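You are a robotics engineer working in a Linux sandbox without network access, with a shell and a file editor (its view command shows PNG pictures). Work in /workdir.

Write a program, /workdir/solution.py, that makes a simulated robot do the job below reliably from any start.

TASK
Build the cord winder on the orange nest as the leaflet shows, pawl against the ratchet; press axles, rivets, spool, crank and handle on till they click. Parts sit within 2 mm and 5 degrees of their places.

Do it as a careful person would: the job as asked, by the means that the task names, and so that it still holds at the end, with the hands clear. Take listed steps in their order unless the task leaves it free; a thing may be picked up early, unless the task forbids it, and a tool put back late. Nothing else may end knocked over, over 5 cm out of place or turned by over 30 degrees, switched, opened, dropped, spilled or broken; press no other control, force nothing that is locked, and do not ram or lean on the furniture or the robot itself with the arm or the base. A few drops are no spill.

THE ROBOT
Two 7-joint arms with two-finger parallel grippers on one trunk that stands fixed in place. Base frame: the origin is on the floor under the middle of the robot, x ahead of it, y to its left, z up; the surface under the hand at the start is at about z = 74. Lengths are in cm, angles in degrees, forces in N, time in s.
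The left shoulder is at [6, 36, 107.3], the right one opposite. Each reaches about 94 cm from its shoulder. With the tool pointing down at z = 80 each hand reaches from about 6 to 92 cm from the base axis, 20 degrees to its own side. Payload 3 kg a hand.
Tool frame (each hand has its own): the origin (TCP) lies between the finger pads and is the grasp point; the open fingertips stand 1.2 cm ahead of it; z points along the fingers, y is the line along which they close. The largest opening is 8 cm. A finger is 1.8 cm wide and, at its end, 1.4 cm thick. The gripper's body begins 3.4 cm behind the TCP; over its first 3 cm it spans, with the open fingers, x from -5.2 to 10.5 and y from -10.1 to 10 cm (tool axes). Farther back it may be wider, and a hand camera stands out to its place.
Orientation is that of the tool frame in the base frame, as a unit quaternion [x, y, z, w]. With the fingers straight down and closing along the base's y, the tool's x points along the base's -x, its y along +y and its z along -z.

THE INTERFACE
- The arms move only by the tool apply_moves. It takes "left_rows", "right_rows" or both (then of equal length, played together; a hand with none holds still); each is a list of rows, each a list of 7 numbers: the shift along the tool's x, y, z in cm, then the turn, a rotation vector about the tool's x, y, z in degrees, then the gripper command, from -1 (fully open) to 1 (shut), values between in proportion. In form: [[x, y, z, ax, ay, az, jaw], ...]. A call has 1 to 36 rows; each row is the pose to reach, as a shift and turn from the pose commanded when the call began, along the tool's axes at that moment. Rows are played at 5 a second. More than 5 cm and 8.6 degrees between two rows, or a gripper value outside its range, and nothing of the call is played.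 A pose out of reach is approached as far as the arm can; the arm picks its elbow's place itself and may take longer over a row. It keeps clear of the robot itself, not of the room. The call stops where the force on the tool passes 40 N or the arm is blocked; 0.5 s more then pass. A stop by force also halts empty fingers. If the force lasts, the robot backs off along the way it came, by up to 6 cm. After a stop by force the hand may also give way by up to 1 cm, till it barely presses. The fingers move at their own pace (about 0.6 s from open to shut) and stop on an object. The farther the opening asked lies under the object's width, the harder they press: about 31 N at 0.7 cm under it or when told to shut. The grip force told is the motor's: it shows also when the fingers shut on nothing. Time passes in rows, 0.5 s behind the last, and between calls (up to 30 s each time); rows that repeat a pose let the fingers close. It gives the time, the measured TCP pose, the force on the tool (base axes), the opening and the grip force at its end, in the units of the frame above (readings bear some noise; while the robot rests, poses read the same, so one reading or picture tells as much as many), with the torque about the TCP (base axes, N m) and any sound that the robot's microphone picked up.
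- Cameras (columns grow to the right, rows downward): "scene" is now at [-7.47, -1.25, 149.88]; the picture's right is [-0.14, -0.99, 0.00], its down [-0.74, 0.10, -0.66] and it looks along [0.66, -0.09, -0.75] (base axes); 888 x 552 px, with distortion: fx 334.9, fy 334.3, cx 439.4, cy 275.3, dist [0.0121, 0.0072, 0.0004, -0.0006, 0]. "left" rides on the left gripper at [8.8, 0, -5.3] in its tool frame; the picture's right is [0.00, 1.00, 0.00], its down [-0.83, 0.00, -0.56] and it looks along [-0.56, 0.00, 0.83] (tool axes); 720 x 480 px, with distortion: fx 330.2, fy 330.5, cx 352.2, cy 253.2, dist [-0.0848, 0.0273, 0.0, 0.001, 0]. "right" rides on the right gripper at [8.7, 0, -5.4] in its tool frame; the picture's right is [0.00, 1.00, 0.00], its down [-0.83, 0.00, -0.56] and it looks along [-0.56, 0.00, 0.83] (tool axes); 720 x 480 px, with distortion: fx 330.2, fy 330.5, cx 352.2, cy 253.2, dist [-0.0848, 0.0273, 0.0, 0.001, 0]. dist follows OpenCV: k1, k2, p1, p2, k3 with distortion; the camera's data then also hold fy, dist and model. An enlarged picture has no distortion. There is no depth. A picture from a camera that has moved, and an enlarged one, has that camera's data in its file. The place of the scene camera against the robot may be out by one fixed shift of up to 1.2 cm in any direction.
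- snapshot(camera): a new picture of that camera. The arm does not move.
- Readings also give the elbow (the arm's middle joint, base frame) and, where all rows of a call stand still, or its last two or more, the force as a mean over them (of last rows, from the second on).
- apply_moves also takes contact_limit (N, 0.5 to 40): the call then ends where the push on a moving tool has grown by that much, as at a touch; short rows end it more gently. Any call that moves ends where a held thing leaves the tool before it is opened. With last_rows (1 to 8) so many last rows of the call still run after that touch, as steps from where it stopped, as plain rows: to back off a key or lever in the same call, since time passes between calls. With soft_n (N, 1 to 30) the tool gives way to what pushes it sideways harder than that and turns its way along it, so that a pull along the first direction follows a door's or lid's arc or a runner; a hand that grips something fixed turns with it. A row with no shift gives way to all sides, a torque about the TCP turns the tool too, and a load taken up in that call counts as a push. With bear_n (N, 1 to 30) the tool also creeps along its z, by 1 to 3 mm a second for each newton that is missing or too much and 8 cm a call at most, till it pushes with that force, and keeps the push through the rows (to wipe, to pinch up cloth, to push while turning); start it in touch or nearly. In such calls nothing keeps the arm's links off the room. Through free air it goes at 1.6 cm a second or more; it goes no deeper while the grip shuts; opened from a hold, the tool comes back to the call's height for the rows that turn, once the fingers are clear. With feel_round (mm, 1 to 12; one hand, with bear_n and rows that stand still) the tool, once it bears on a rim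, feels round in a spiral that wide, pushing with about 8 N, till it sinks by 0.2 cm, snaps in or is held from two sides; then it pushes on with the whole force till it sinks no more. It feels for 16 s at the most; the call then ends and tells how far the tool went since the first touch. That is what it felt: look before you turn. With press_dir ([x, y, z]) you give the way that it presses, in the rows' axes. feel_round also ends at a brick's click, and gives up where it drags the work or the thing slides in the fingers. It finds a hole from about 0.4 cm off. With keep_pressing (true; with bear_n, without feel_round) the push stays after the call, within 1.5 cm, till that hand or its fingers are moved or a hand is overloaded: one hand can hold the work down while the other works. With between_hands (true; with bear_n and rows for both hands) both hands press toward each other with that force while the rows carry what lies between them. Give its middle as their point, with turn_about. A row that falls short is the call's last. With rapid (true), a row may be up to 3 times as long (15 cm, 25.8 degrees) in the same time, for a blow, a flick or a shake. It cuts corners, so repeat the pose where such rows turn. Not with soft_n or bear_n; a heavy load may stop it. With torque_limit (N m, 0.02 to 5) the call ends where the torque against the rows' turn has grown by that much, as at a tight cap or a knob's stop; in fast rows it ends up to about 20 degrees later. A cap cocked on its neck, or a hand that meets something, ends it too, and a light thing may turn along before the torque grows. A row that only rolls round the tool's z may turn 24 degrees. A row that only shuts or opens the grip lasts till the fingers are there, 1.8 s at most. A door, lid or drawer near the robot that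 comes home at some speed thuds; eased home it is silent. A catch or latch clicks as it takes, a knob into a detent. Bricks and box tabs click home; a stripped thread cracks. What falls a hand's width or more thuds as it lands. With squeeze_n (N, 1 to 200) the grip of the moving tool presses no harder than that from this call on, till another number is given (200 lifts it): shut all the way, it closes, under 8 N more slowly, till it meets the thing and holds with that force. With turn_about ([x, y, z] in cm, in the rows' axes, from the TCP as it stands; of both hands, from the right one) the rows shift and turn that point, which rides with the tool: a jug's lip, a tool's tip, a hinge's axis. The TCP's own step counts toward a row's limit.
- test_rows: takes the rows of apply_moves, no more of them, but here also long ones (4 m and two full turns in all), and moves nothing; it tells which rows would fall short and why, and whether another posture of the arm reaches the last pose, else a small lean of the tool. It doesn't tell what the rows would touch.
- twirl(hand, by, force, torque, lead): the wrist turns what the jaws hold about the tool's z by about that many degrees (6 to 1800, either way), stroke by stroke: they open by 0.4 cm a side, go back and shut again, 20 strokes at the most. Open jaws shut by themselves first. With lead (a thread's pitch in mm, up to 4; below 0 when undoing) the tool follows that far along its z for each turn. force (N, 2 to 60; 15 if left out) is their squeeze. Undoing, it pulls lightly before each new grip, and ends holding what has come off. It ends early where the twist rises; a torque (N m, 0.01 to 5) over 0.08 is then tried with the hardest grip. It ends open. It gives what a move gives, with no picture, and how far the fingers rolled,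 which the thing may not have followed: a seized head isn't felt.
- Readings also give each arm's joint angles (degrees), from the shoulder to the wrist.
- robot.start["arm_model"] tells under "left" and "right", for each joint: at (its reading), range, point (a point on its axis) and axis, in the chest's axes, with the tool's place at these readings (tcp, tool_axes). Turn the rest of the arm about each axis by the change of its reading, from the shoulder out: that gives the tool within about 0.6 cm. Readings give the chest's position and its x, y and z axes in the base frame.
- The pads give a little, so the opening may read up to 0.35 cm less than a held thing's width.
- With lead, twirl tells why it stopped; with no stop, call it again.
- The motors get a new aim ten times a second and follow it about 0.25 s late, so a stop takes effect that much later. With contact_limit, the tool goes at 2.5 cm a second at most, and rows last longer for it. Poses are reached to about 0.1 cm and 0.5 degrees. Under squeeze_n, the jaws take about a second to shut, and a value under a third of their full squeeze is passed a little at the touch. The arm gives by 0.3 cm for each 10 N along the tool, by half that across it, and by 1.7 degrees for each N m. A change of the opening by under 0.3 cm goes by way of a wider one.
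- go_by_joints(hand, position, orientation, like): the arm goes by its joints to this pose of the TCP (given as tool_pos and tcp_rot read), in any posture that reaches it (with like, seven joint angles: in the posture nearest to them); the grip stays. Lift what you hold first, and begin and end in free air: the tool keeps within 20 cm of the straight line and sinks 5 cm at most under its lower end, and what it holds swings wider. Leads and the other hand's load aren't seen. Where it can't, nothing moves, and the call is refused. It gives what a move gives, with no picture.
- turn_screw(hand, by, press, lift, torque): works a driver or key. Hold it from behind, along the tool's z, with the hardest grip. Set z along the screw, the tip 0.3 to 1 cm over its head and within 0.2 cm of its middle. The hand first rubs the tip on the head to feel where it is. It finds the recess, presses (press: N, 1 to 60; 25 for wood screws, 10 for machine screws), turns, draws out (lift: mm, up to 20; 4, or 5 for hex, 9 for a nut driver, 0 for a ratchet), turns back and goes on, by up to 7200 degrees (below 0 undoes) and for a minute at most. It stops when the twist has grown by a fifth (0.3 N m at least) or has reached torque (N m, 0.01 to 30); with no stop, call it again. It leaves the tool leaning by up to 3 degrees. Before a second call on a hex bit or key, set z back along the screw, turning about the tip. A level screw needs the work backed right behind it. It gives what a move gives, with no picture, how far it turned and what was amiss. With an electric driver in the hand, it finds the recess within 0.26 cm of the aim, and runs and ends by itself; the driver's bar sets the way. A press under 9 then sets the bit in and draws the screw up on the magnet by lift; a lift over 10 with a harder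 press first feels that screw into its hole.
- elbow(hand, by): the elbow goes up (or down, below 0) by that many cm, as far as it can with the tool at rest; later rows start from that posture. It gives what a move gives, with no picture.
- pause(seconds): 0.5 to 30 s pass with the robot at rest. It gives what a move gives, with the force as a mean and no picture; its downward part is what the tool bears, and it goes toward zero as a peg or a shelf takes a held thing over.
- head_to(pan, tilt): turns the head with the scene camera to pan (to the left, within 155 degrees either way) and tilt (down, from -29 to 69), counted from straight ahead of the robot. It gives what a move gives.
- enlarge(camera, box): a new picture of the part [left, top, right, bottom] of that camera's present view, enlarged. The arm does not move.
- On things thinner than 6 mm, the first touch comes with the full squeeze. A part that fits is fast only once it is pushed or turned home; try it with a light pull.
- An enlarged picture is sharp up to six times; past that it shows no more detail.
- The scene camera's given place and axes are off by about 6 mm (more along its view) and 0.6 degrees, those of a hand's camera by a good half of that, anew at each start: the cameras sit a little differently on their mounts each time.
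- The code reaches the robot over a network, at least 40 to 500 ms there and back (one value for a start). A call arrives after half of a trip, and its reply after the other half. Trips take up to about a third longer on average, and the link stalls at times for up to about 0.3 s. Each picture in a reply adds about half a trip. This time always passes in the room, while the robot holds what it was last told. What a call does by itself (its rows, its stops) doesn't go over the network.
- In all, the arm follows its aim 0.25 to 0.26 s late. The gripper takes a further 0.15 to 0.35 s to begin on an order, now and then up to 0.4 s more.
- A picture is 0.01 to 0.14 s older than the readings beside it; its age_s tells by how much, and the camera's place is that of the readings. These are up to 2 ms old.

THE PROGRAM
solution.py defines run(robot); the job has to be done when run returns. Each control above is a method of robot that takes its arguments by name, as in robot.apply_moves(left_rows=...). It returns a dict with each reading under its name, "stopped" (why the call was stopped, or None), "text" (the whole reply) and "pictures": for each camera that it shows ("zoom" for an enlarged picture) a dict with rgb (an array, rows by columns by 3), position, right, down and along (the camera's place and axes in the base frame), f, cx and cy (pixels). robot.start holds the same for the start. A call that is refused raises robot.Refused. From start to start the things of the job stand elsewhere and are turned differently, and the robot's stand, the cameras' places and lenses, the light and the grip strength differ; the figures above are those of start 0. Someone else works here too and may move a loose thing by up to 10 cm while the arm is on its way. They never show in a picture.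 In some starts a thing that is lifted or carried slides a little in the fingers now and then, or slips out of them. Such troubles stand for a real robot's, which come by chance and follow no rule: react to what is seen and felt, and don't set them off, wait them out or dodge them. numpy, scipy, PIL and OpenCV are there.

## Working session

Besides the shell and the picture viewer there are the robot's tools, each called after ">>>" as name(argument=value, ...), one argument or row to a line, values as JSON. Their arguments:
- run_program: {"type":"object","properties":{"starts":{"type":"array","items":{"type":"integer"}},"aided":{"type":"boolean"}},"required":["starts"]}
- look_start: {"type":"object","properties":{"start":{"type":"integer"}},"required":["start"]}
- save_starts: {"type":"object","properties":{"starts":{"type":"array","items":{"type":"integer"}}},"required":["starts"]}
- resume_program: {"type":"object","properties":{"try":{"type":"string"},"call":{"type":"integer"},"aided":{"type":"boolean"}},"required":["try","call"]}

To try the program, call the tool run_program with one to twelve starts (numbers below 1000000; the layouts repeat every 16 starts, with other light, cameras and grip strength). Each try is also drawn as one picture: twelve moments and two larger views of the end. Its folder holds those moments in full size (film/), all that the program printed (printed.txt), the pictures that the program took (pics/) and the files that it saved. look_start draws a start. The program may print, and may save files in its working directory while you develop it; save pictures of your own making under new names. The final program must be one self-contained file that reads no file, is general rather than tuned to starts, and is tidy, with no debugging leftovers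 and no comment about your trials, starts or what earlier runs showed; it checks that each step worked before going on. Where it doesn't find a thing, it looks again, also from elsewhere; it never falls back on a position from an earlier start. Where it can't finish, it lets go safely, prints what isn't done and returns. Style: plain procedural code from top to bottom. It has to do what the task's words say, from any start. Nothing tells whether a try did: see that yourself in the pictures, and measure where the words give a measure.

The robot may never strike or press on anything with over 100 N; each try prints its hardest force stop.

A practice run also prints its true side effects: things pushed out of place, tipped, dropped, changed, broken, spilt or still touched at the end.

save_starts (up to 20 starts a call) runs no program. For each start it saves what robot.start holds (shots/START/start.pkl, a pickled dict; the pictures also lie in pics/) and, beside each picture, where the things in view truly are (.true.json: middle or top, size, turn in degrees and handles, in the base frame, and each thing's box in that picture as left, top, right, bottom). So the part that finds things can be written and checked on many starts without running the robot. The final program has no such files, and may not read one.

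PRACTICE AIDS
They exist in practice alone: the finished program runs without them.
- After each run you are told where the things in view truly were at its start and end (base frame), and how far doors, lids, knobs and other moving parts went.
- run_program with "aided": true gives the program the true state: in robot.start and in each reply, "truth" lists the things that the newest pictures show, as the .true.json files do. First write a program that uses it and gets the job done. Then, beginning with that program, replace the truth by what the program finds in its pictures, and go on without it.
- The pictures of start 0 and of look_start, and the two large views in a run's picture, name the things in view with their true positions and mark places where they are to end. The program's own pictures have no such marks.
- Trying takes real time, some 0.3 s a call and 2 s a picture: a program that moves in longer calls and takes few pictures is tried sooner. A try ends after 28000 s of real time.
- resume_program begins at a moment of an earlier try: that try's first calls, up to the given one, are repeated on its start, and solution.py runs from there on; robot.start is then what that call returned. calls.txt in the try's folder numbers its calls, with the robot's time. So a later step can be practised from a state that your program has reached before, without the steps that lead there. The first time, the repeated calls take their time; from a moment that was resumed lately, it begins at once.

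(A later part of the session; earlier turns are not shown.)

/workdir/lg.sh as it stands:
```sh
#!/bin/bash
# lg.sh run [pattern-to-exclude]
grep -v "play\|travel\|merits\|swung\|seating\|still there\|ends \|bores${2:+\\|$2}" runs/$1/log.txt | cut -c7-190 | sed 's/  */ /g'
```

View /workdir/pics/a.png

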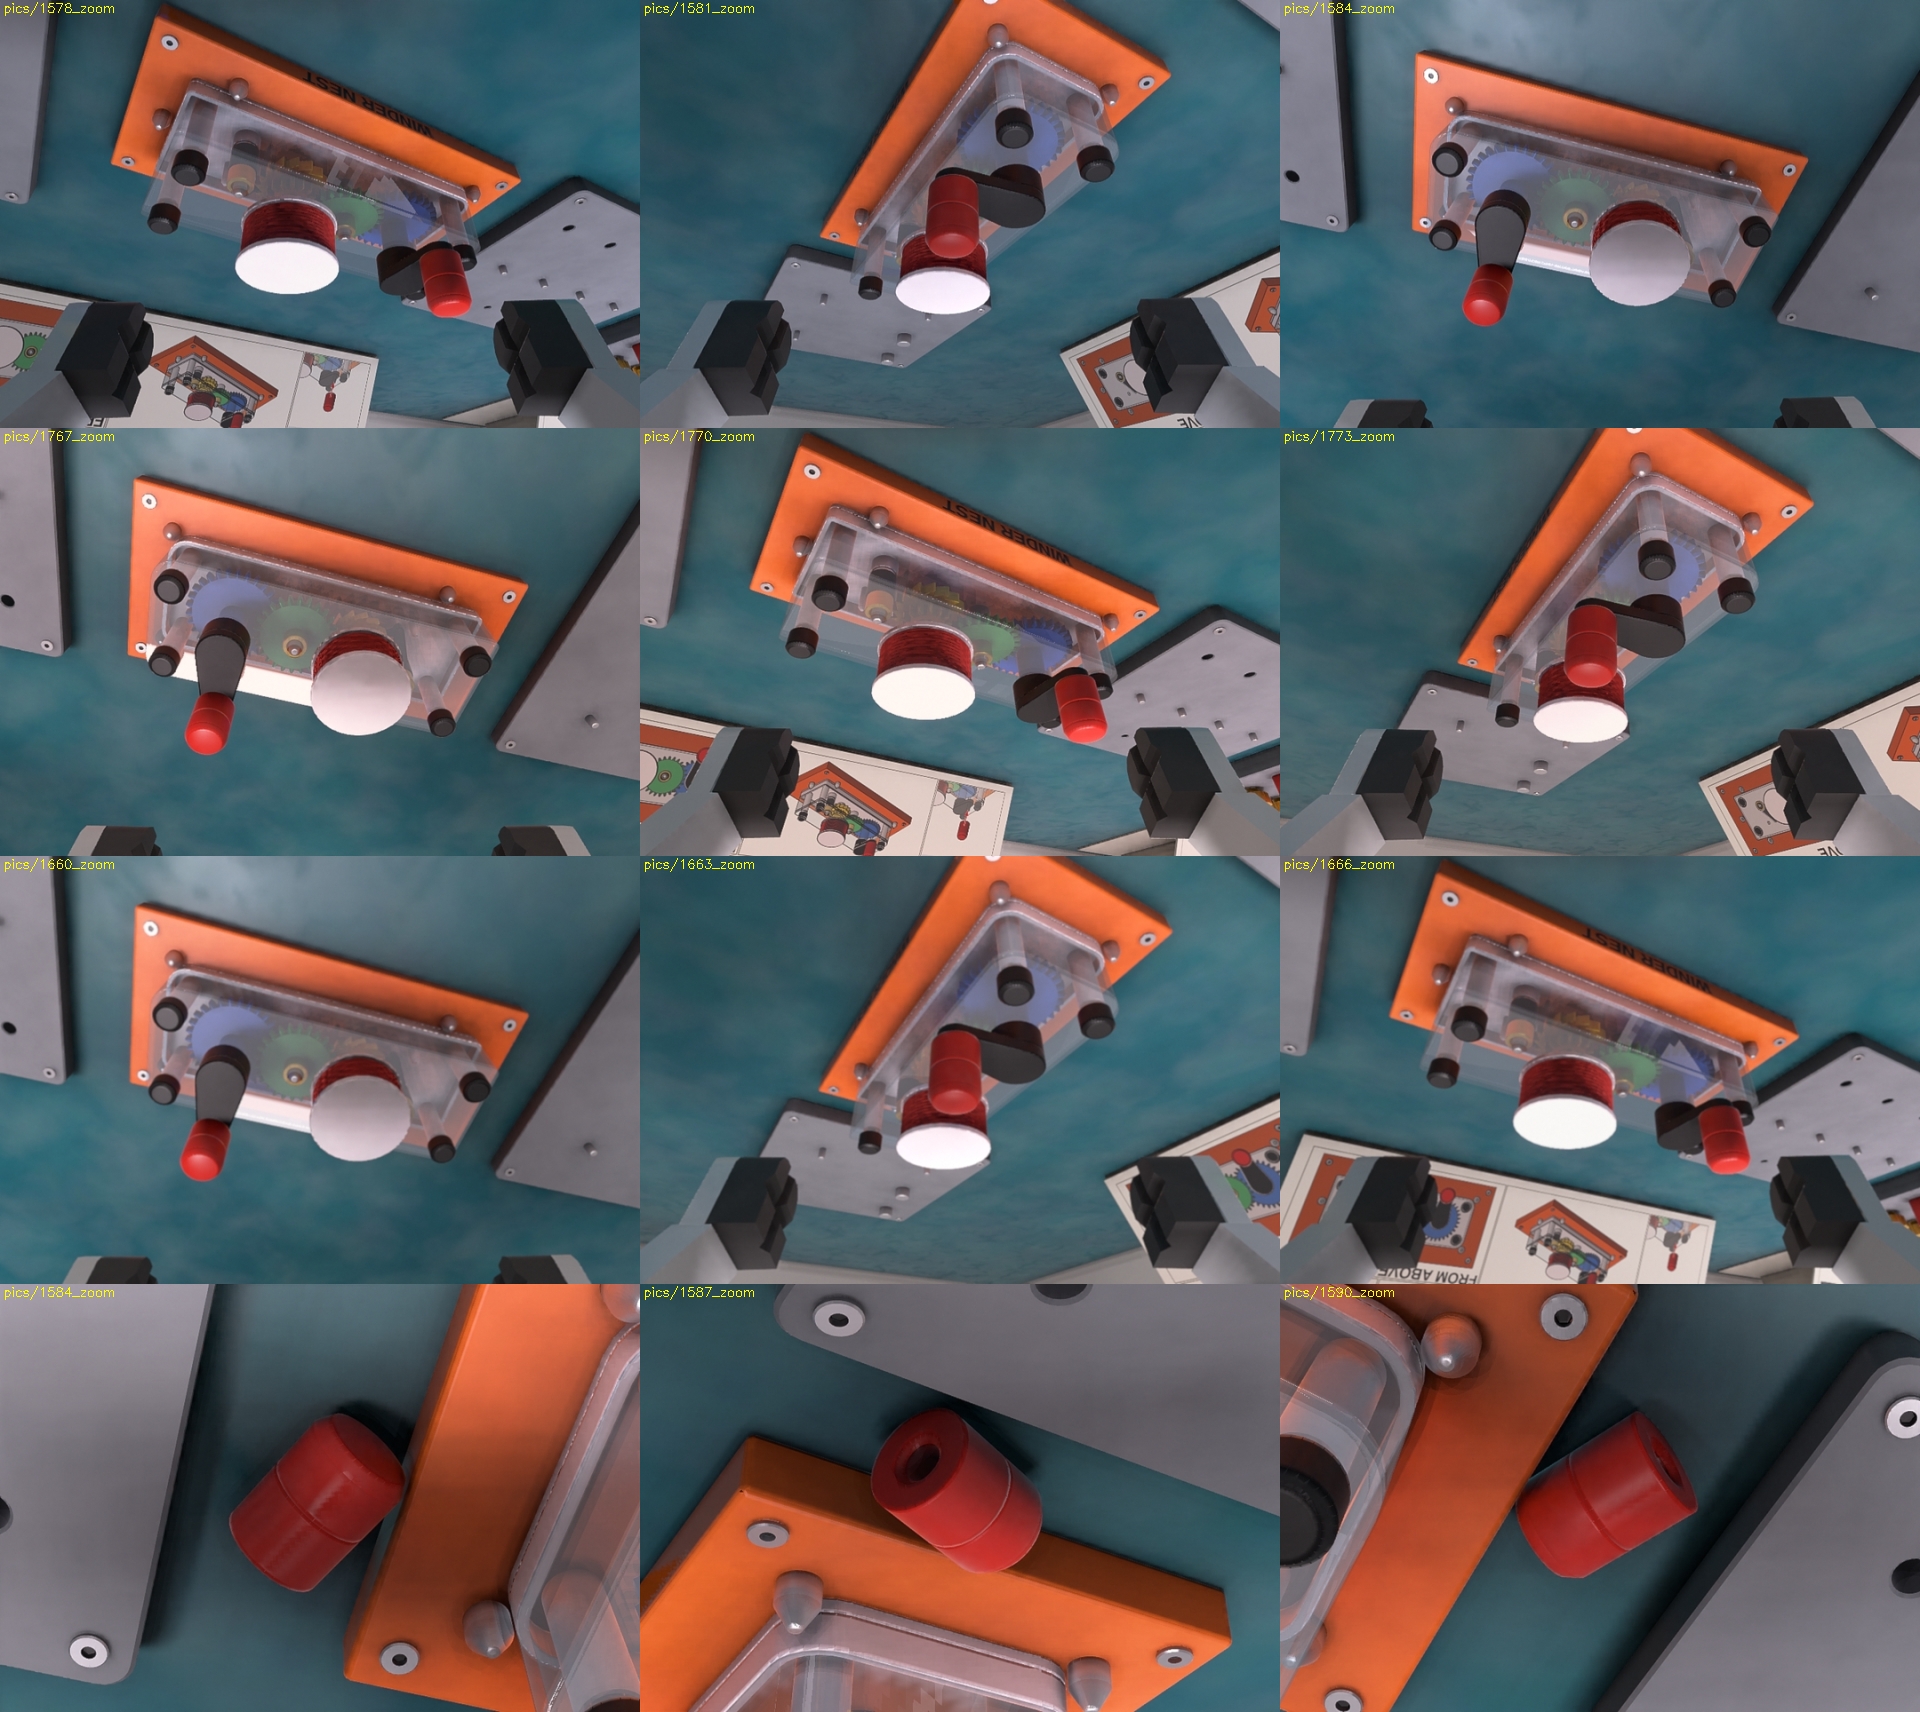

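```bash
cd /workdir && X="sink\|press\|RSS\|CASE\|CHECKP\|calib\|MOUNTED"; echo == 35; ./lg.sh 026_start35 "$X" | sed 's/TRUTH d/T/' | cut -c1-130 | grep -v "IN HAND.*\[0. 0. 0.\]\|SITS axle\|SITS rivet" | head -130
```

```text
== 35
 102 v19] nest [58.99293679 -3.49430501 75.17793762] -90.04776076047351
 187 v35] FOUND case 0.99 spool 0.97 blue 0.98 green 0.90 yellow 0.94 handle 0.97 spacer 0.95 spacer 0.92 cover 0.94 crank 0.93 pa
 236 v38] LOCATE green 0.74 [60.86 -1.81 75.15] 0 T [ 0.06 -0.01 0.01] tilt 0.0/0 yaw -85.5/25.0
 236 v38] PICK green right cost 1.09 w 4.18 lean 0 tip [-0. 0. 0.3]
 269 v40] IN HAND green score 0.8 moved(tool) [-0.012 -0. -0.003] [-0. 0.5 -0. ] T [-0.01 -0.01 -0.08] tilt 0.6/1 yaw -50.1/60.0
 269 v40] SET DOWN green 0.03 [41.3 -0.6 75.4]
 311 v43] LOCATE spacer 0.86 [56.98 -8.69 75.18] 0 T [-0.02 0.01 -0.02] tilt 0.0/0 yaw -90.0/-15.0
 311 v43] PICK spacer right cost 1.67 w 1.2 lean 0 tip [-0. 0. 0.15]
 344 v45] SET DOWN spacer 0.63 [46.7 3.6 75.3]
 390 v48] LOCATE case 0.95 [75.1 7.04 73.98] 0 T [ 0. 0.04 -0.02] tilt 0.0/0 yaw -90.7/-91.0
 390 v48] PICK case left cost 1.2 w 1.0 lean 0 tip [-7. -1.9 1.35]
 430 v51] SET DOWN case 0.03 [35.7 -5.2 76.5]
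 472 v54] LOCATE case 0.96 [ 37.71 -12.29 73.98] 0 T [ 0.01 0.01 -0.02] tilt 0.0/0 yaw -89.9/-90.0
 472 v54] PICK case right cost 1.1 w 5.8 lean 0 tip [-0. 0. 0.25]
 503 v57] IN HAND case score 0.87 moved(tool) [-0.055 -0.008 -0.016] [-0.5 -0.2 0.1] T [-0.03 -0.01 -0.04] tilt 0.6/0 yaw -65.2/-6
 533 v57] LOWER case 0.05 False
 557 v60] SITS case [-0.08 -0.01 -0.06] -0.2 agree 0.82 crisp 0.98 T [-0.01 -0.02 -0.09] tilt 0.0/0 yaw -90.2/-90.0
 582 v63] LOCATE axle 0.78 [63.7 8.2 73.98] 0 T [-0. 0. -0.02] tilt 0.0/0 yaw -90.0/-113.0
 582 v63] PICK axle left cost 0.46 w 0.6 lean 0 tip [0. 0. 1.15]
 650 v66] LOWER axle -0.01 True
 705 v72] LOCATE axle 0.86 [77.36 17.38 73.98] 0 T [-0.04 -0.02 -0.02] tilt 0.0/0 yaw -90.0/-16.0
 705 v72] PICK axle left cost 0.57 w 0.6 lean 0 tip [0. 0. 1.65]
 769 v75] LOWER axle -0.04 True
 827 v81] LOCATE axle 0.8 [38.7 18.23 73.98] 0 T [-0. 0.03 -0.02] tilt 0.0/0 yaw -90.0/-6.0
 827 v81] PICK axle left cost 0.44 w 0.6 lean 0 tip [0. 0. 1.15]
 888 v84] LOWER axle -0.03 True
 944 v90] LOCATE axle 0.82 [48.61 32.83 73.98] 0 T [ 0.01 0.03 -0.02] tilt 0.0/0 yaw -90.0/93.0
 944 v90] PICK axle left cost 0.47 w 0.6 lean 0 tip [0. 0. 1.65]
 1018 v93] LOWER axle -0.05 True
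 1065 v99] LOCATE blue 0.75 [49.18 -2.75 73.98] 0 T [-0.02 0.05 0.03] tilt 0.0/0 yaw -87.0/-63.0
 1065 v99] PICK blue right cost 0.88 w 1.4 lean 0 tip [-0. 0. 2.75]
 1100 v102] IN HAND blue score 0.76 moved(tool) [ 0.146 -0. -0.012] [-0. -0. 0.1] T [ 0.01 -0.07 -0.08] tilt 0.0/1 yaw -75.1/-51.0
 1142 v102] LOWER blue -0.06 False
 1173 v105] SITS blue [-0.05 -0.09 -0.01] -2.9 agree 0.93 crisp 0.80 T [0. 0.06 0.04] tilt 0.0/1 yaw -68.5/-41.0
 1192 v108] LOCATE yellow 0.83 [ 58.13 -16.44 74.85] 29 T [ 0.02 -0.03 -0.04] tilt 29.5/30 yaw -2.6/-3.0
 1192 v108] PICK yellow right cost 1.37 w 1.4 lean 15 tip [-0.06 0.23 2.73]
 1227 v111] IN HAND yellow score 0.82 moved(tool) [ 0.028 -0. 0.029] [-0.5 0. -1.9] T [-0.02 0. -0.02] tilt 15.1/16 yaw -12.7/-12.
 1268 v111] LOWER yellow -0.07 False
 1298 v114] SITS yellow [-0.05 0.03 -0.03] -1.6 agree 0.94 crisp 0.79 T [ 0.07 0.02 -0.07] tilt 0.0/1 yaw -91.0/-89.0
 1322 v117] LOCATE pawl 0.72 [65.85 20.57 75.18] 0 T [-0.07 0.02 -0.07] tilt 0.0/0 yaw 101.8/102.0
 1322 v117] PICK pawl left cost 2.25 w 1.3 lean 15 tip [-0.2 0.12 0.63]
 1362 v120] IN HAND pawl score 0.94 moved(tool) [ 0.049 -0.019 -0.018] [ 0.6 0. -2.2] T [-0.02 -0. -0.04] tilt 15.2/14 yaw -56.7/-
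 1408 v120] LOWER pawl -0.04 False
 1446 v123] SITS pawl [-0.07 0.01 -0.13] -0.1 agree 0.78 crisp 0.89 T [-0.02 -0.07 -0.08] tilt 0.0/2 yaw -89.6/-89.0
 1464 v126] LOCATE green 0.74 [41.25 -0.72 73.95] 0 T [-0.05 -0.02 0.01] tilt 0.0/0 yaw -89.2/36.0
 1464 v126] PICK green right cost 1.23 w 4.18 lean 0 tip [-0. 0. 0.3]
 1501 v129] IN HAND green score 0.8 moved(tool) [-0.046 0. -0.168] [0. 2.2 0.5] T [-0.03 -0.04 0. ] tilt 2.3/4 yaw -65.3/60.0
 1540 v129] LOWER green -0.04 False
 1566 v132] SITS green [-0.04 -0.01 -0.02] -0.9 agree 0.93 crisp 0.70 T [-0.03 0.01 0.05] tilt 0.0/1 yaw -91.1/35.0
 1592 v135] LOCATE spacer 0.69 [46.75 3.67 73.98] 0 T [-0.05 -0.03 -0.02] tilt 0.0/0 yaw -90.0/46.0
 1592 v135] PICK spacer right cost 2.13 w 1.2 lean 0 tip [-0. 0. 0.15]
 1660 v138] LOWER spacer -0.01 False
 1689 v141] SITS spacer [-0.02 -0.07 -0.06] 1.6 agree 0.54 crisp 0.91 T [ 0.02 -0.02 -0.05] tilt 0.0/1 yaw -58.5/76.0
 1708 v144] LOCATE spacer 0.74 [ 47.02 -17.05 73.98] 0 T [ 0.02 0.05 -0.02] tilt 0.0/0 yaw -90.0/-168.0
 1708 v144] PICK spacer right cost 2.11 w 1.2 lean 0 tip [-0. 0. 0.15]
 1773 v147] LOWER spacer -0.02 False
 1803 v150] SITS spacer [-0.13 0.03 -0.02] 8.1 agree 0.82 crisp 0.90 T [-0.03 0.07 -0.01] tilt 0.0/1 yaw -67.0/-151.0
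 1821 v153] LOCATE cover 0.83 [ 73.07 -17.85 73.98] 0 T [-0.03 0.05 0.03] tilt 0.0/0 yaw -80.8/-81.0
 1821 v153] PICK cover right cost 0.64 w 5.8 lean 0 tip [-0. 0. 1.45]
 1855 v156] IN HAND cover score 0.94 moved(tool) [0.059 0.028 0.043] [-0. -0. -0.2] T [-0.03 -0.02 -0.1 ] tilt 0.2/0 yaw -64.8/-65
 1893 v156] LOWER cover -0.02 False
 1917 v159] SITS cover [ 0. -0.06 -0.06] -0.1 agree 0.68 crisp 0.88 T [-0.04 -0.01 -0.13] tilt 0.0/0 yaw -90.5/-91.0
 1937 v162] LOCATE rivet 0.89 [68.46 -2.19 73.98] 0 T [-0.04 0.01 0.03] tilt 0.0/0 yaw -90.0/-80.0
 1937 v162] PICK rivet right cost 1.59 w 1.28 lean 0 tip [-0. 0. 1.15]
 2016 v165] LOWER rivet 0.03 True
 2067 v171] LOCATE rivet 0.91 [49.91 13.24 73.98] 0 T [0.01 0.04 0.03] tilt 0.0/0 yaw -90.0/115.0
 2067 v171] PICK rivet right cost 1.54 w 1.28 lean 0 tip [-0. -0. 1.15]
 2138 v174] LOWER rivet -0.03 True
 2186 v180] LOCATE rivet 0.94 [71.69 22.52 73.98] 0 T [-0.01 0.02 0.03] tilt 0.0/0 yaw -90.0/-136.0
 2186 v180] PICK rivet left cost 1.55 w 1.28 lean 0 tip [0. 0. 1.15]
 2256 v183] LOWER rivet 0.04 True
 2311 v189] LOCATE rivet 0.9 [77.67 30.73 73.98] 0 T [-0.03 0.03 0.03] tilt 0.0/0 yaw -90.0/31.0
 2311 v189] PICK rivet left cost 2.2 w 1.28 lean 15 tip [0. 0.23 1.23]
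 2382 v192] LOWER rivet 0.09 True
 2430 v198] LOCATE crank 0.8 [ 67. -40.17 73.98] 0 
 2430 v198] PICK crank right cost 1.18 w 2.16 lean 0 tip [0. 0. 0.25]
 2472 v201] IN HAND crank score 0.96 moved(tool) [ 0.14 0.032 -0.059] [-1.2 1.3 2.4] 
 2505 v201] LOWER crank -0.07 True
 2531 v204] SITS crank [ 0.01 -0.12 -0.02] -0.5 agree 0.90 crisp 0.93 
 2552 v207] LOCATE spool 0.78 [ 63.63 -28.16 75.18] 0 
 2552 v207] PICK spool right cost 0.44 w 4.4 lean 0 tip [-0. 0. 0.35]
 2615 v210] LOWER spool 0.02 True
 2642 v213] SITS spool [ 0.02 0.1 -0.11] -1.3 agree 0.86 crisp 0.75 
 2669 v216] LOCATE handle 0.82 [76.11 24.1 73.98] 0 
 2669 v216] PICK handle left cost 0.65 w 1.8 lean 0 tip [0. 0. 0.25]
 2701 v217] TROUBLE Trouble('the handle slipped out of the fingers') 
 2728 v220] FOUND handle 0.95
 2753 v223] LOCATE handle 0.87 [56.32 8.22 74.87] 90 
 2753 v223] TROUBLE Trouble('the handle cannot be gripped where it lies') 
 2786 v226] LOCATE handle 0.86 [56.31 8.24 74.87] 90 
 2786 v226] TROUBLE Trouble('the handle cannot be gripped where it lies') 
 2817 v229] LOCATE handle 0.86 [56.34 8.24 74.87] 90 
 2817 v229] TROUBLE Trouble('the handle cannot be gripped where it lies') 
 2849 v232] LOCATE handle 0.87 [56.32 8.22 74.87] 90 
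 2849 v232] TROUBLE Trouble('the handle cannot be gripped where it lies') 
 2882 v235] LOCATE handle 0.86 [56.33 8.22 74.87] 90 
 2882 v235] TROUBLE Trouble('the handle cannot be gripped where it lies') 
 2914 v238] LOCATE handle 0.86 [56.31 8.22 74.87] 90 
 2914 v238] TROUBLE Trouble('the handle cannot be gripped where it lies') 
 2914 v238] Traceback (most recent call last):
 "solution.py", line 2254, in guarded
)
^
 "solution.py", line 2267, in main
stall(*step)
~~~~~^^^^^^^
 "solution.py", line 2131, in install
ise Trouble(next((str(trouble) for trouble in troubles[::-1] if trouble), f"the {kind} is lost or does not go in"))
ath>.Trouble: the handle cannot be gripped where it lies
```

```bash
cd /workdir && X="sink\|press\|RSS\|CASE\|CHECKP\|calib\|MOUNTED"; echo == 39; ./lg.sh 026_start39 "$X" | sed 's/TRUTH d/T/' | cut -c1-130 | grep -v "IN HAND.*\[0. 0. 0.\]\|SITS axle\|SITS rivet" | head -130
```

```text
== 39
 77 v19] nest [58.98201087 -8.46895844 75.21313453] -89.9803745083679
 141 v35] FOUND case 1.01 spool 0.95 blue 0.97 green 0.91 yellow 0.97 handle 0.99 spacer 0.92 spacer 0.86 cover 0.90 crank 0.91 pa
 185 v38] LOCATE yellow 0.86 [58.76 -6.57 75.21] 0 T [-0.04 0.03 0.06] tilt 0.0/0 yaw -3.1/-3.0
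 185 v38] PICK yellow right cost 0.42 w 1.4 lean 0 tip [0. 0. 1.55]
 212 v40] IN HAND yellow score 0.82 moved(tool) [0.053 0. 0.014] [ 0. -0. 0.9] T [ 0.01 -0.06 -0.04] tilt 0.1/0 yaw 14.2/15.0
 212 v40] SET DOWN yellow 0.03 [41.9 -2.9 76.8]
 246 v43] LOCATE green 0.75 [ 59.13 -13.76 75.18] 0 T [-0.07 -0.06 0.05] tilt 0.0/0 yaw -83.5/-84.0
 246 v43] PICK green right cost 1.23 w 4.18 lean 0 tip [-0. 0. 0.3]
 272 v45] IN HAND green score 0.76 moved(tool) [-0.079 0. -0. ] [0. 0. 0.2] T [-0.02 0.04 0.02] tilt 0.1/2 yaw -5.0/-5.0
 272 v45] SET DOWN green 0.04 [47.9 2.1 75.6]
 310 v48] LOCATE case 0.92 [76.47 8.72 74.01] 0 T [-0.03 0.02 0.01] tilt 0.0/0 yaw -87.6/-87.0
 310 v48] PICK case left cost 1.21 w 1.0 lean 0 tip [-7. -1.9 1.35]
 339 v51] IN HAND case score 0.94 moved(tool) [0.027 0.023 0.047] [-0. 0. -0.2] T [-0.01 0.02 -0.02] tilt 0.1/0 yaw -134.7/-135.0
 339 v51] SET DOWN case 0.04 [35.8 -9.2 76.6]
 372 v54] LOCATE case 0.96 [ 37.77 -16.2 74.01] 0 T [-0.03 0. 0.01] tilt 0.0/0 yaw -89.8/-90.0
 372 v54] PICK case right cost 1.1 w 5.8 lean 0 tip [-0. 0. 0.25]
 397 v57] IN HAND case score 0.97 moved(tool) [ 0.07 0.014 -0.005] [ 0. -0. 0.2] T [ 0.03 -0.05 0.02] tilt 0.1/0 yaw -65.1/-65.0
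 422 v57] LOWER case 0.03 False
 442 v60] SITS case [-0. -0.06 -0.05] 0.2 agree 0.82 crisp 0.96 T [-0.08 0.04 -0.03] tilt 0.0/0 yaw -89.8/-90.0
 462 v63] LOCATE axle 0.72 [59.03 2.36 74.01] 0 T [ 0.03 -0.04 0.01] tilt 0.0/0 yaw -90.0/-72.0
 462 v63] PICK axle right cost 0.47 w 0.6 lean 0 tip [-0. 0. 1.45]
 514 v66] LOWER axle -0.04 True
 549 v72] LOCATE axle 0.82 [48.09 -6.38 74.01] 0 T [-0.01 0.02 0.01] tilt 0.0/0 yaw -90.0/24.0
 549 v72] PICK axle right cost 0.43 w 0.6 lean 0 tip [-0. 0. 1.15]
 597 v75] LOWER axle -0.03 True
 638 v81] LOCATE axle 0.82 [70.77 10.73 74.65] 96 T [ 0.06 -0.04 -0.03] tilt 96.0/96 yaw 1.1/90.0
 638 v81] PICK axle left cost 4.01 w 1.1 lean 9 tip [-0.24 0. 1.26]
 674 v84] HANDOVER axle 1.56 0.6
 735 v86] LOWER axle 0.0 True
 774 v92] LOCATE axle 0.89 [76.61 27.19 74.01] 0 T [ 0.01 -0.01 0.01] tilt 0.0/0 yaw -90.0/76.0
 774 v92] PICK axle left cost 0.57 w 0.6 lean 0 tip [0. 0. 1.65]
 828 v95] LOWER axle 0.02 True
 870 v101] LOCATE blue 0.79 [ 57.79 -39.05 75.21] 0 T [-0.01 0.05 0.06] tilt 0.0/0 yaw -84.5/-48.0
 870 v101] PICK blue right cost 0.87 w 1.4 lean 0 tip [-0. 0. 2.75]
 900 v104] IN HAND blue score 0.76 moved(tool) [ 0.092 -0. 0.014] [-0. 0. -0.2] T [-0.02 -0.03 0.02] tilt 0.3/0 yaw -30.1/6.0
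 932 v104] LOWER blue -0.04 False
 955 v107] SITS blue [-0.06 0.07 -0.04] -2.7 agree 0.93 crisp 0.76 T [-0.06 0.05 0.06] tilt 0.0/1 yaw -56.6/-18.0
 969 v110] LOCATE yellow 0.86 [41.9 -2.94 74.01] 0 T [-0. 0.06 0.06] tilt 0.0/0 yaw 15.9/16.0
 969 v110] PICK yellow right cost 0.62 w 1.4 lean 0 tip [ 0. -0. 1.85]
 998 v113] IN HAND yellow score 0.83 moved(tool) [-0.009 -0. 0.031] [0. 0. 0.9] T [0.01 0.02 0.02] tilt 0.3/0 yaw 104.3/105.0
 1026 v113] LOWER yellow -0.1 False
 1050 v116] SITS yellow [ 0.04 -0.1 -0.03] 1.1 agree 0.94 crisp 0.73 T [0.05 0. 0.06] tilt 0.0/0 yaw 91.2/90.0
 1070 v119] LOCATE pawl 0.7 [61.89 26.35 74.01] 0 T [ 0.01 -0.01 -0.04] tilt 0.0/0 yaw 95.4/95.0
 1070 v119] PICK pawl left cost 4.65 w 1.3 lean 15 tip [ 0.06 -0. 0.86]
 1100 v122] IN HAND pawl score 0.89 moved(tool) [ 0.038 -0.037 -0.023] [-0.6 -0. 2.3] T [0.01 0.04 0.05] tilt 14.7/14 yaw 88.1/89.
 1100 v122] SET DOWN pawl 0.51 [44.2 -5.4 76. ]
 1108 v122] TROUBLE Trouble('the pawl slipped out of the fingers') 
 1132 v125] FOUND spool 0.95 green 0.91 handle 0.99 spacer 0.92 spacer 0.86 cover 0.90 crank 0.91 pawl 0.89 rivet 0.92 rivet 0.91 
 1148 v128] LOCATE pawl 0.9 [44.35 -6.03 74.66] 90 T [0. 0.03 0.01] tilt 90.0/90 yaw 17.1/18.0
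 1148 v128] PICK pawl right cost 9.41 w 1.3 lean 5 tip [0.22 0.12 1.6 ]
 1181 v131] IN HAND pawl score 0.93 moved(tool) [0.028 0.054 0.005] [-1.4 0. 0. ] T [-0.06 -0.05 -0.03] tilt 90.1/90 yaw -0.4/1.0
 1181 v131] HANDOVER pawl inf 1.3
 1181 v131] SET DOWN pawl 7.18 [45.8 -5.4 75.6]
 1214 v134] LOCATE pawl 0.87 [44.18 -5.63 74.66] 90 T [-0.08 -0.01 0.01] tilt 90.0/90 yaw -77.4/-76.0
 1214 v134] PICK pawl right cost 9.42 w 1.3 lean 5 tip [0.22 0.12 1.6 ]
 1251 v137] IN HAND pawl score 0.92 moved(tool) [ 0.014 0.01 -0.08 ] [-5.8 0. 0. ] T [-0.02 -0.03 -0.02] tilt 90.2/90 yaw -0.1/1.0
 1251 v137] HANDOVER pawl inf 1.3
 1251 v137] SET DOWN pawl 7.18 [45.8 -5.4 75.5]
 1284 v140] LOCATE pawl 0.89 [44.2 -5.52 74.66] 90 T [-0.01 -0.03 0.01] tilt 90.0/90 yaw -80.1/-79.0
 1284 v140] PICK pawl right cost 9.43 w 1.3 lean 5 tip [0.22 0.12 1.6 ]
 1325 v144] LOCATE pawl 0.88 [44.2 -5.51 74.66] 90 T [-0.02 -0.01 0.01] tilt 90.0/90 yaw -79.6/-79.0
 1325 v144] PICK pawl right cost 9.43 w 1.3 lean 5 tip [0.22 0.12 1.6 ]
 1358 v147] IN HAND pawl score 0.92 moved(tool) [-0.013 0.047 -0.102] [-5.2 -0. -0. ] T [-0.06 -0.04 -0.02] tilt 90.1/89 yaw -0.3/
 1358 v147] HANDOVER pawl inf 1.3
 1358 v147] SET DOWN pawl 7.18 [45.8 -5.4 75.6]
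 1392 v150] LOCATE pawl 0.88 [44.16 -5.67 74.66] 90 T [-0.05 0.03 0.01] tilt 90.0/90 yaw -80.1/-79.0
 1392 v150] PICK pawl right cost 9.43 w 1.3 lean 5 tip [0.22 0.12 1.6 ]
 1427 v153] IN HAND pawl score 0.93 moved(tool) [-0.056 0.071 -0.186] [-8.5 3.2 -0.9] T [-0.08 -0.07 0.04] tilt 93.3/90 yaw -7.2/1
 1427 v153] HANDOVER pawl inf 1.3
 1427 v153] SET DOWN pawl 7.18 [45.6 -5.6 75.6]
 1462 v156] LOCATE pawl 0.89 [44.13 -5.52 74.66] 90 T [-0.08 -0.03 0.01] tilt 90.0/90 yaw -80.4/-80.0
 1462 v156] PICK pawl right cost 9.43 w 1.3 lean 5 tip [0.22 0.12 1.6 ]
 1502 v160] LOCATE pawl 0.89 [44.11 -5.52 74.66] 90 T [ 0. -0.03 0.01] tilt 90.0/90 yaw -80.4/-80.0
 1502 v160] PICK pawl right cost 9.43 w 1.3 lean 5 tip [0.22 0.12 1.6 ]
 1537 v163] IN HAND pawl score 0.92 moved(tool) [-0.073 0.067 -0.118] [-6. -0. 0.] T [-0.05 0.02 0.03] tilt 90.2/90 yaw -0.9/0.0
 1537 v163] HANDOVER pawl inf 1.3
 1537 v163] SET DOWN pawl 7.18 [45.7 -5.5 75.5]
 1570 v166] LOCATE pawl 0.86 [44.15 -5.66 74.66] 90 T [-0.05 0.03 0.01] tilt 90.0/90 yaw -80.7/-80.0
 1570 v166] PICK pawl right cost 9.43 w 1.3 lean 5 tip [0.22 0.12 1.6 ]
 1602 v169] IN HAND pawl score 0.92 moved(tool) [-0.008 0.05 -0.215] [-17.3 -0. -0.1] T [-0.05 0. 0.06] tilt 89.9/91 yaw 0.1/-2.0
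 1602 v169] HANDOVER pawl inf 1.3
 1602 v169] SET DOWN pawl 7.18 [45.8 -5.4 75.6]
 1636 v172] LOCATE pawl 0.87 [44.15 -5.41 74.66] 90 T [-0.01 0. 0.01] tilt 90.0/90 yaw -77.4/-77.0
 1636 v172] PICK pawl right cost 9.42 w 1.3 lean 5 tip [0.22 0.12 1.6 ]
 1673 v175] IN HAND pawl score 0.91 moved(tool) [-0.041 0.047 -0.052] [-6. 0. 0.] T [-0.07 -0.01 -0.01] tilt 90.0/90 yaw -0.3/1.0
 1673 v175] HANDOVER pawl inf 1.3
 1673 v175] SET DOWN pawl 7.18 [45.7 -5.5 75.6]
 1708 v178] LOCATE pawl 0.88 [44.15 -5.55 74.66] 90 T [-0.05 0.04 0.01] tilt 90.0/90 yaw -81.0/-80.0
 1708 v178] PICK pawl right cost 9.43 w 1.3 lean 5 tip [0.22 0.12 1.6 ]
 1743 v181] IN HAND pawl score 0.92 moved(tool) [ 0.032 0.07 -0.088] [-5.9 -0. -0. ] T [-0.04 -0.04 0.03] tilt 89.8/90 yaw 0.3/2.0
 1743 v181] HANDOVER pawl inf 1.3
 1743 v181] SET DOWN pawl 7.18 [45.8 -5.5 75.6]
 1777 v184] LOCATE pawl 0.87 [44.18 -5.58 74.66] 90 T [-0.06 0.03 0.01] tilt 90.0/90 yaw -78.7/-78.0
 1777 v184] PICK pawl right cost 9.43 w 1.3 lean 5 tip [0.22 0.12 1.6 ]
 1814 v187] IN HAND pawl score 0.94 moved(tool) [ 0.073 0.037 -0.218] [-10.8 6.9 -2.4] T [-0.06 -0.05 0.04] tilt 96.8/90 yaw -15.9
 1814 v187] HANDOVER pawl inf 1.3
 1814 v187] SET DOWN pawl 7.17 [45.9 -4.9 75.6]
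 1848 v190] LOCATE pawl 0.87 [44.29 -5.58 74.66] 90 T [-0.02 0.02 0.01] tilt 90.0/90 yaw -58.7/-57.0
 1848 v190] PICK pawl right cost 9.41 w 1.3 lean 5 tip [0.22 0.12 1.6 ]
 1882 v193] IN HAND pawl score 0.93 moved(tool) [-0.029 0.05 -0.09 ] [-5.2 2.9 -1. ] T [-0.02 0.03 0.01] tilt 93.0/90 yaw -4.9/2.0
 1882 v193] HANDOVER pawl inf 1.3
 1882 v193] SET DOWN pawl 7.18 [45.7 -5.5 75.6]
 1890 v193] TROUBLE Trouble('the pawl slipped out of the fingers') 
 1958 v209] FOUND spool 0.97 green 0.91 handle 0.99 spacer 0.90 spacer 0.86 cover 0.88 crank 0.91 pawl 0.89 rivet 0.92 rivet 0.92 
 2004 v212] LOCATE pawl 0.85 [44.65 -6.22 74.66] 90 T [-0.03 -0.05 0.01] tilt 90.0/90 yaw -39.5/-39.0
 2004 v212] PICK pawl right cost 9.41 w 1.3 lean 5 tip [0.22 0.12 1.6 ]
 2037 v215] IN HAND pawl score 0.92 moved(tool) [ 0.042 0.046 -0.176] [-8. 0. -0.] T [0.03 0.01 0. ] tilt 90.0/90 yaw -0.0/1.0
 2037 v215] HANDOVER pawl inf 1.3
 2037 v215] SET DOWN pawl 7.18 [45.8 -5.5 75.5]
 2070 v218] LOCATE pawl 0.87 [44.11 -5.6 74.66] 90 T [-0.06 -0.03 0.01] tilt 90.0/90 yaw -82.5/-82.0
 2070 v218] PICK pawl right cost 9.43 w 1.3 lean 5 tip [0.22 0.12 1.6 ]
 2103 v221] IN HAND pawl score 0.92 moved(tool) [-0.007 0.065 -0.126] [-7.1 -0. 0. ] T [-0.06 -0.05 0.05] tilt 90.1/90 yaw -0.2/1.
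 2103 v221] HANDOVER pawl inf 1.3
 2103 v221] SET DOWN pawl 7.18 [45.7 -5.5 75.5]
 2137 v224] LOCATE pawl 0.87 [44.14 -5.6 74.66] 90 T [-0.05 -0.01 0.01] tilt 90.0/90 yaw -81.2/-80.0
 2137 v224] PICK pawl right cost 9.43 w 1.3 lean 5 tip [0.22 0.12 1.6 ]
 2172 v227] IN HAND pawl score 0.93 moved(tool) [ 0.006 0.046 -0.254] [-11.1 5. -0.3] T [-0.06 -0.09 -0.04] tilt 95.0/90 yaw -13.2
 2172 v227] HANDOVER pawl inf 1.3
 2172 v227] SET DOWN pawl 7.19 [45.6 -5.6 75.5]
 2206 v230] LOCATE pawl 0.88 [44.17 -5.47 74.66] 90 T [-0.07 -0.02 0.01] tilt 90.0/90 yaw -84.7/-84.0
 2206 v230] PICK pawl right cost 9.43 w 1.3 lean 5 tip [0.22 0.12 1.6 ]
 2243 v233] IN HAND pawl score 0.93 moved(tool) [ 0.038 0.015 -0.243] [-11.5 3.9 -0.1] T [-0.04 -0.09 -0.04] tilt 93.9/90 yaw -10.
 2243 v233] HANDOVER pawl inf 1.3
 2243 v233] SET DOWN pawl 7.19 [45.8 -5.6 75.6]
 2278 v236] LOCATE pawl 0.88 [44.2 -5.45 74.66] 90 T [-0. -0.02 0.01] tilt 90.0/90 yaw -86.9/-86.0
 2278 v236] PICK pawl right cost 9.43 w 1.3 lean 5 tip [0.22 0.12 1.6 ]
 2316 v239] IN HAND pawl score 0.92 moved(tool) [-0.019 0.043 0.027] [-1.7 -0. -0. ] T [-0.03 -0.01 -0.03] tilt 90.0/90 yaw -0.3/0
 2316 v239] HANDOVER pawl inf 1.3
 2316 v239] SET DOWN pawl 7.18 [45.7 -5.4 75.7]
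 2350 v242] LOCATE pawl 0.84 [44.16 -5.69 74.66] 90 T [-0.02 0.03 0.01] tilt 90.0/90 yaw -76.7/-76.0
```

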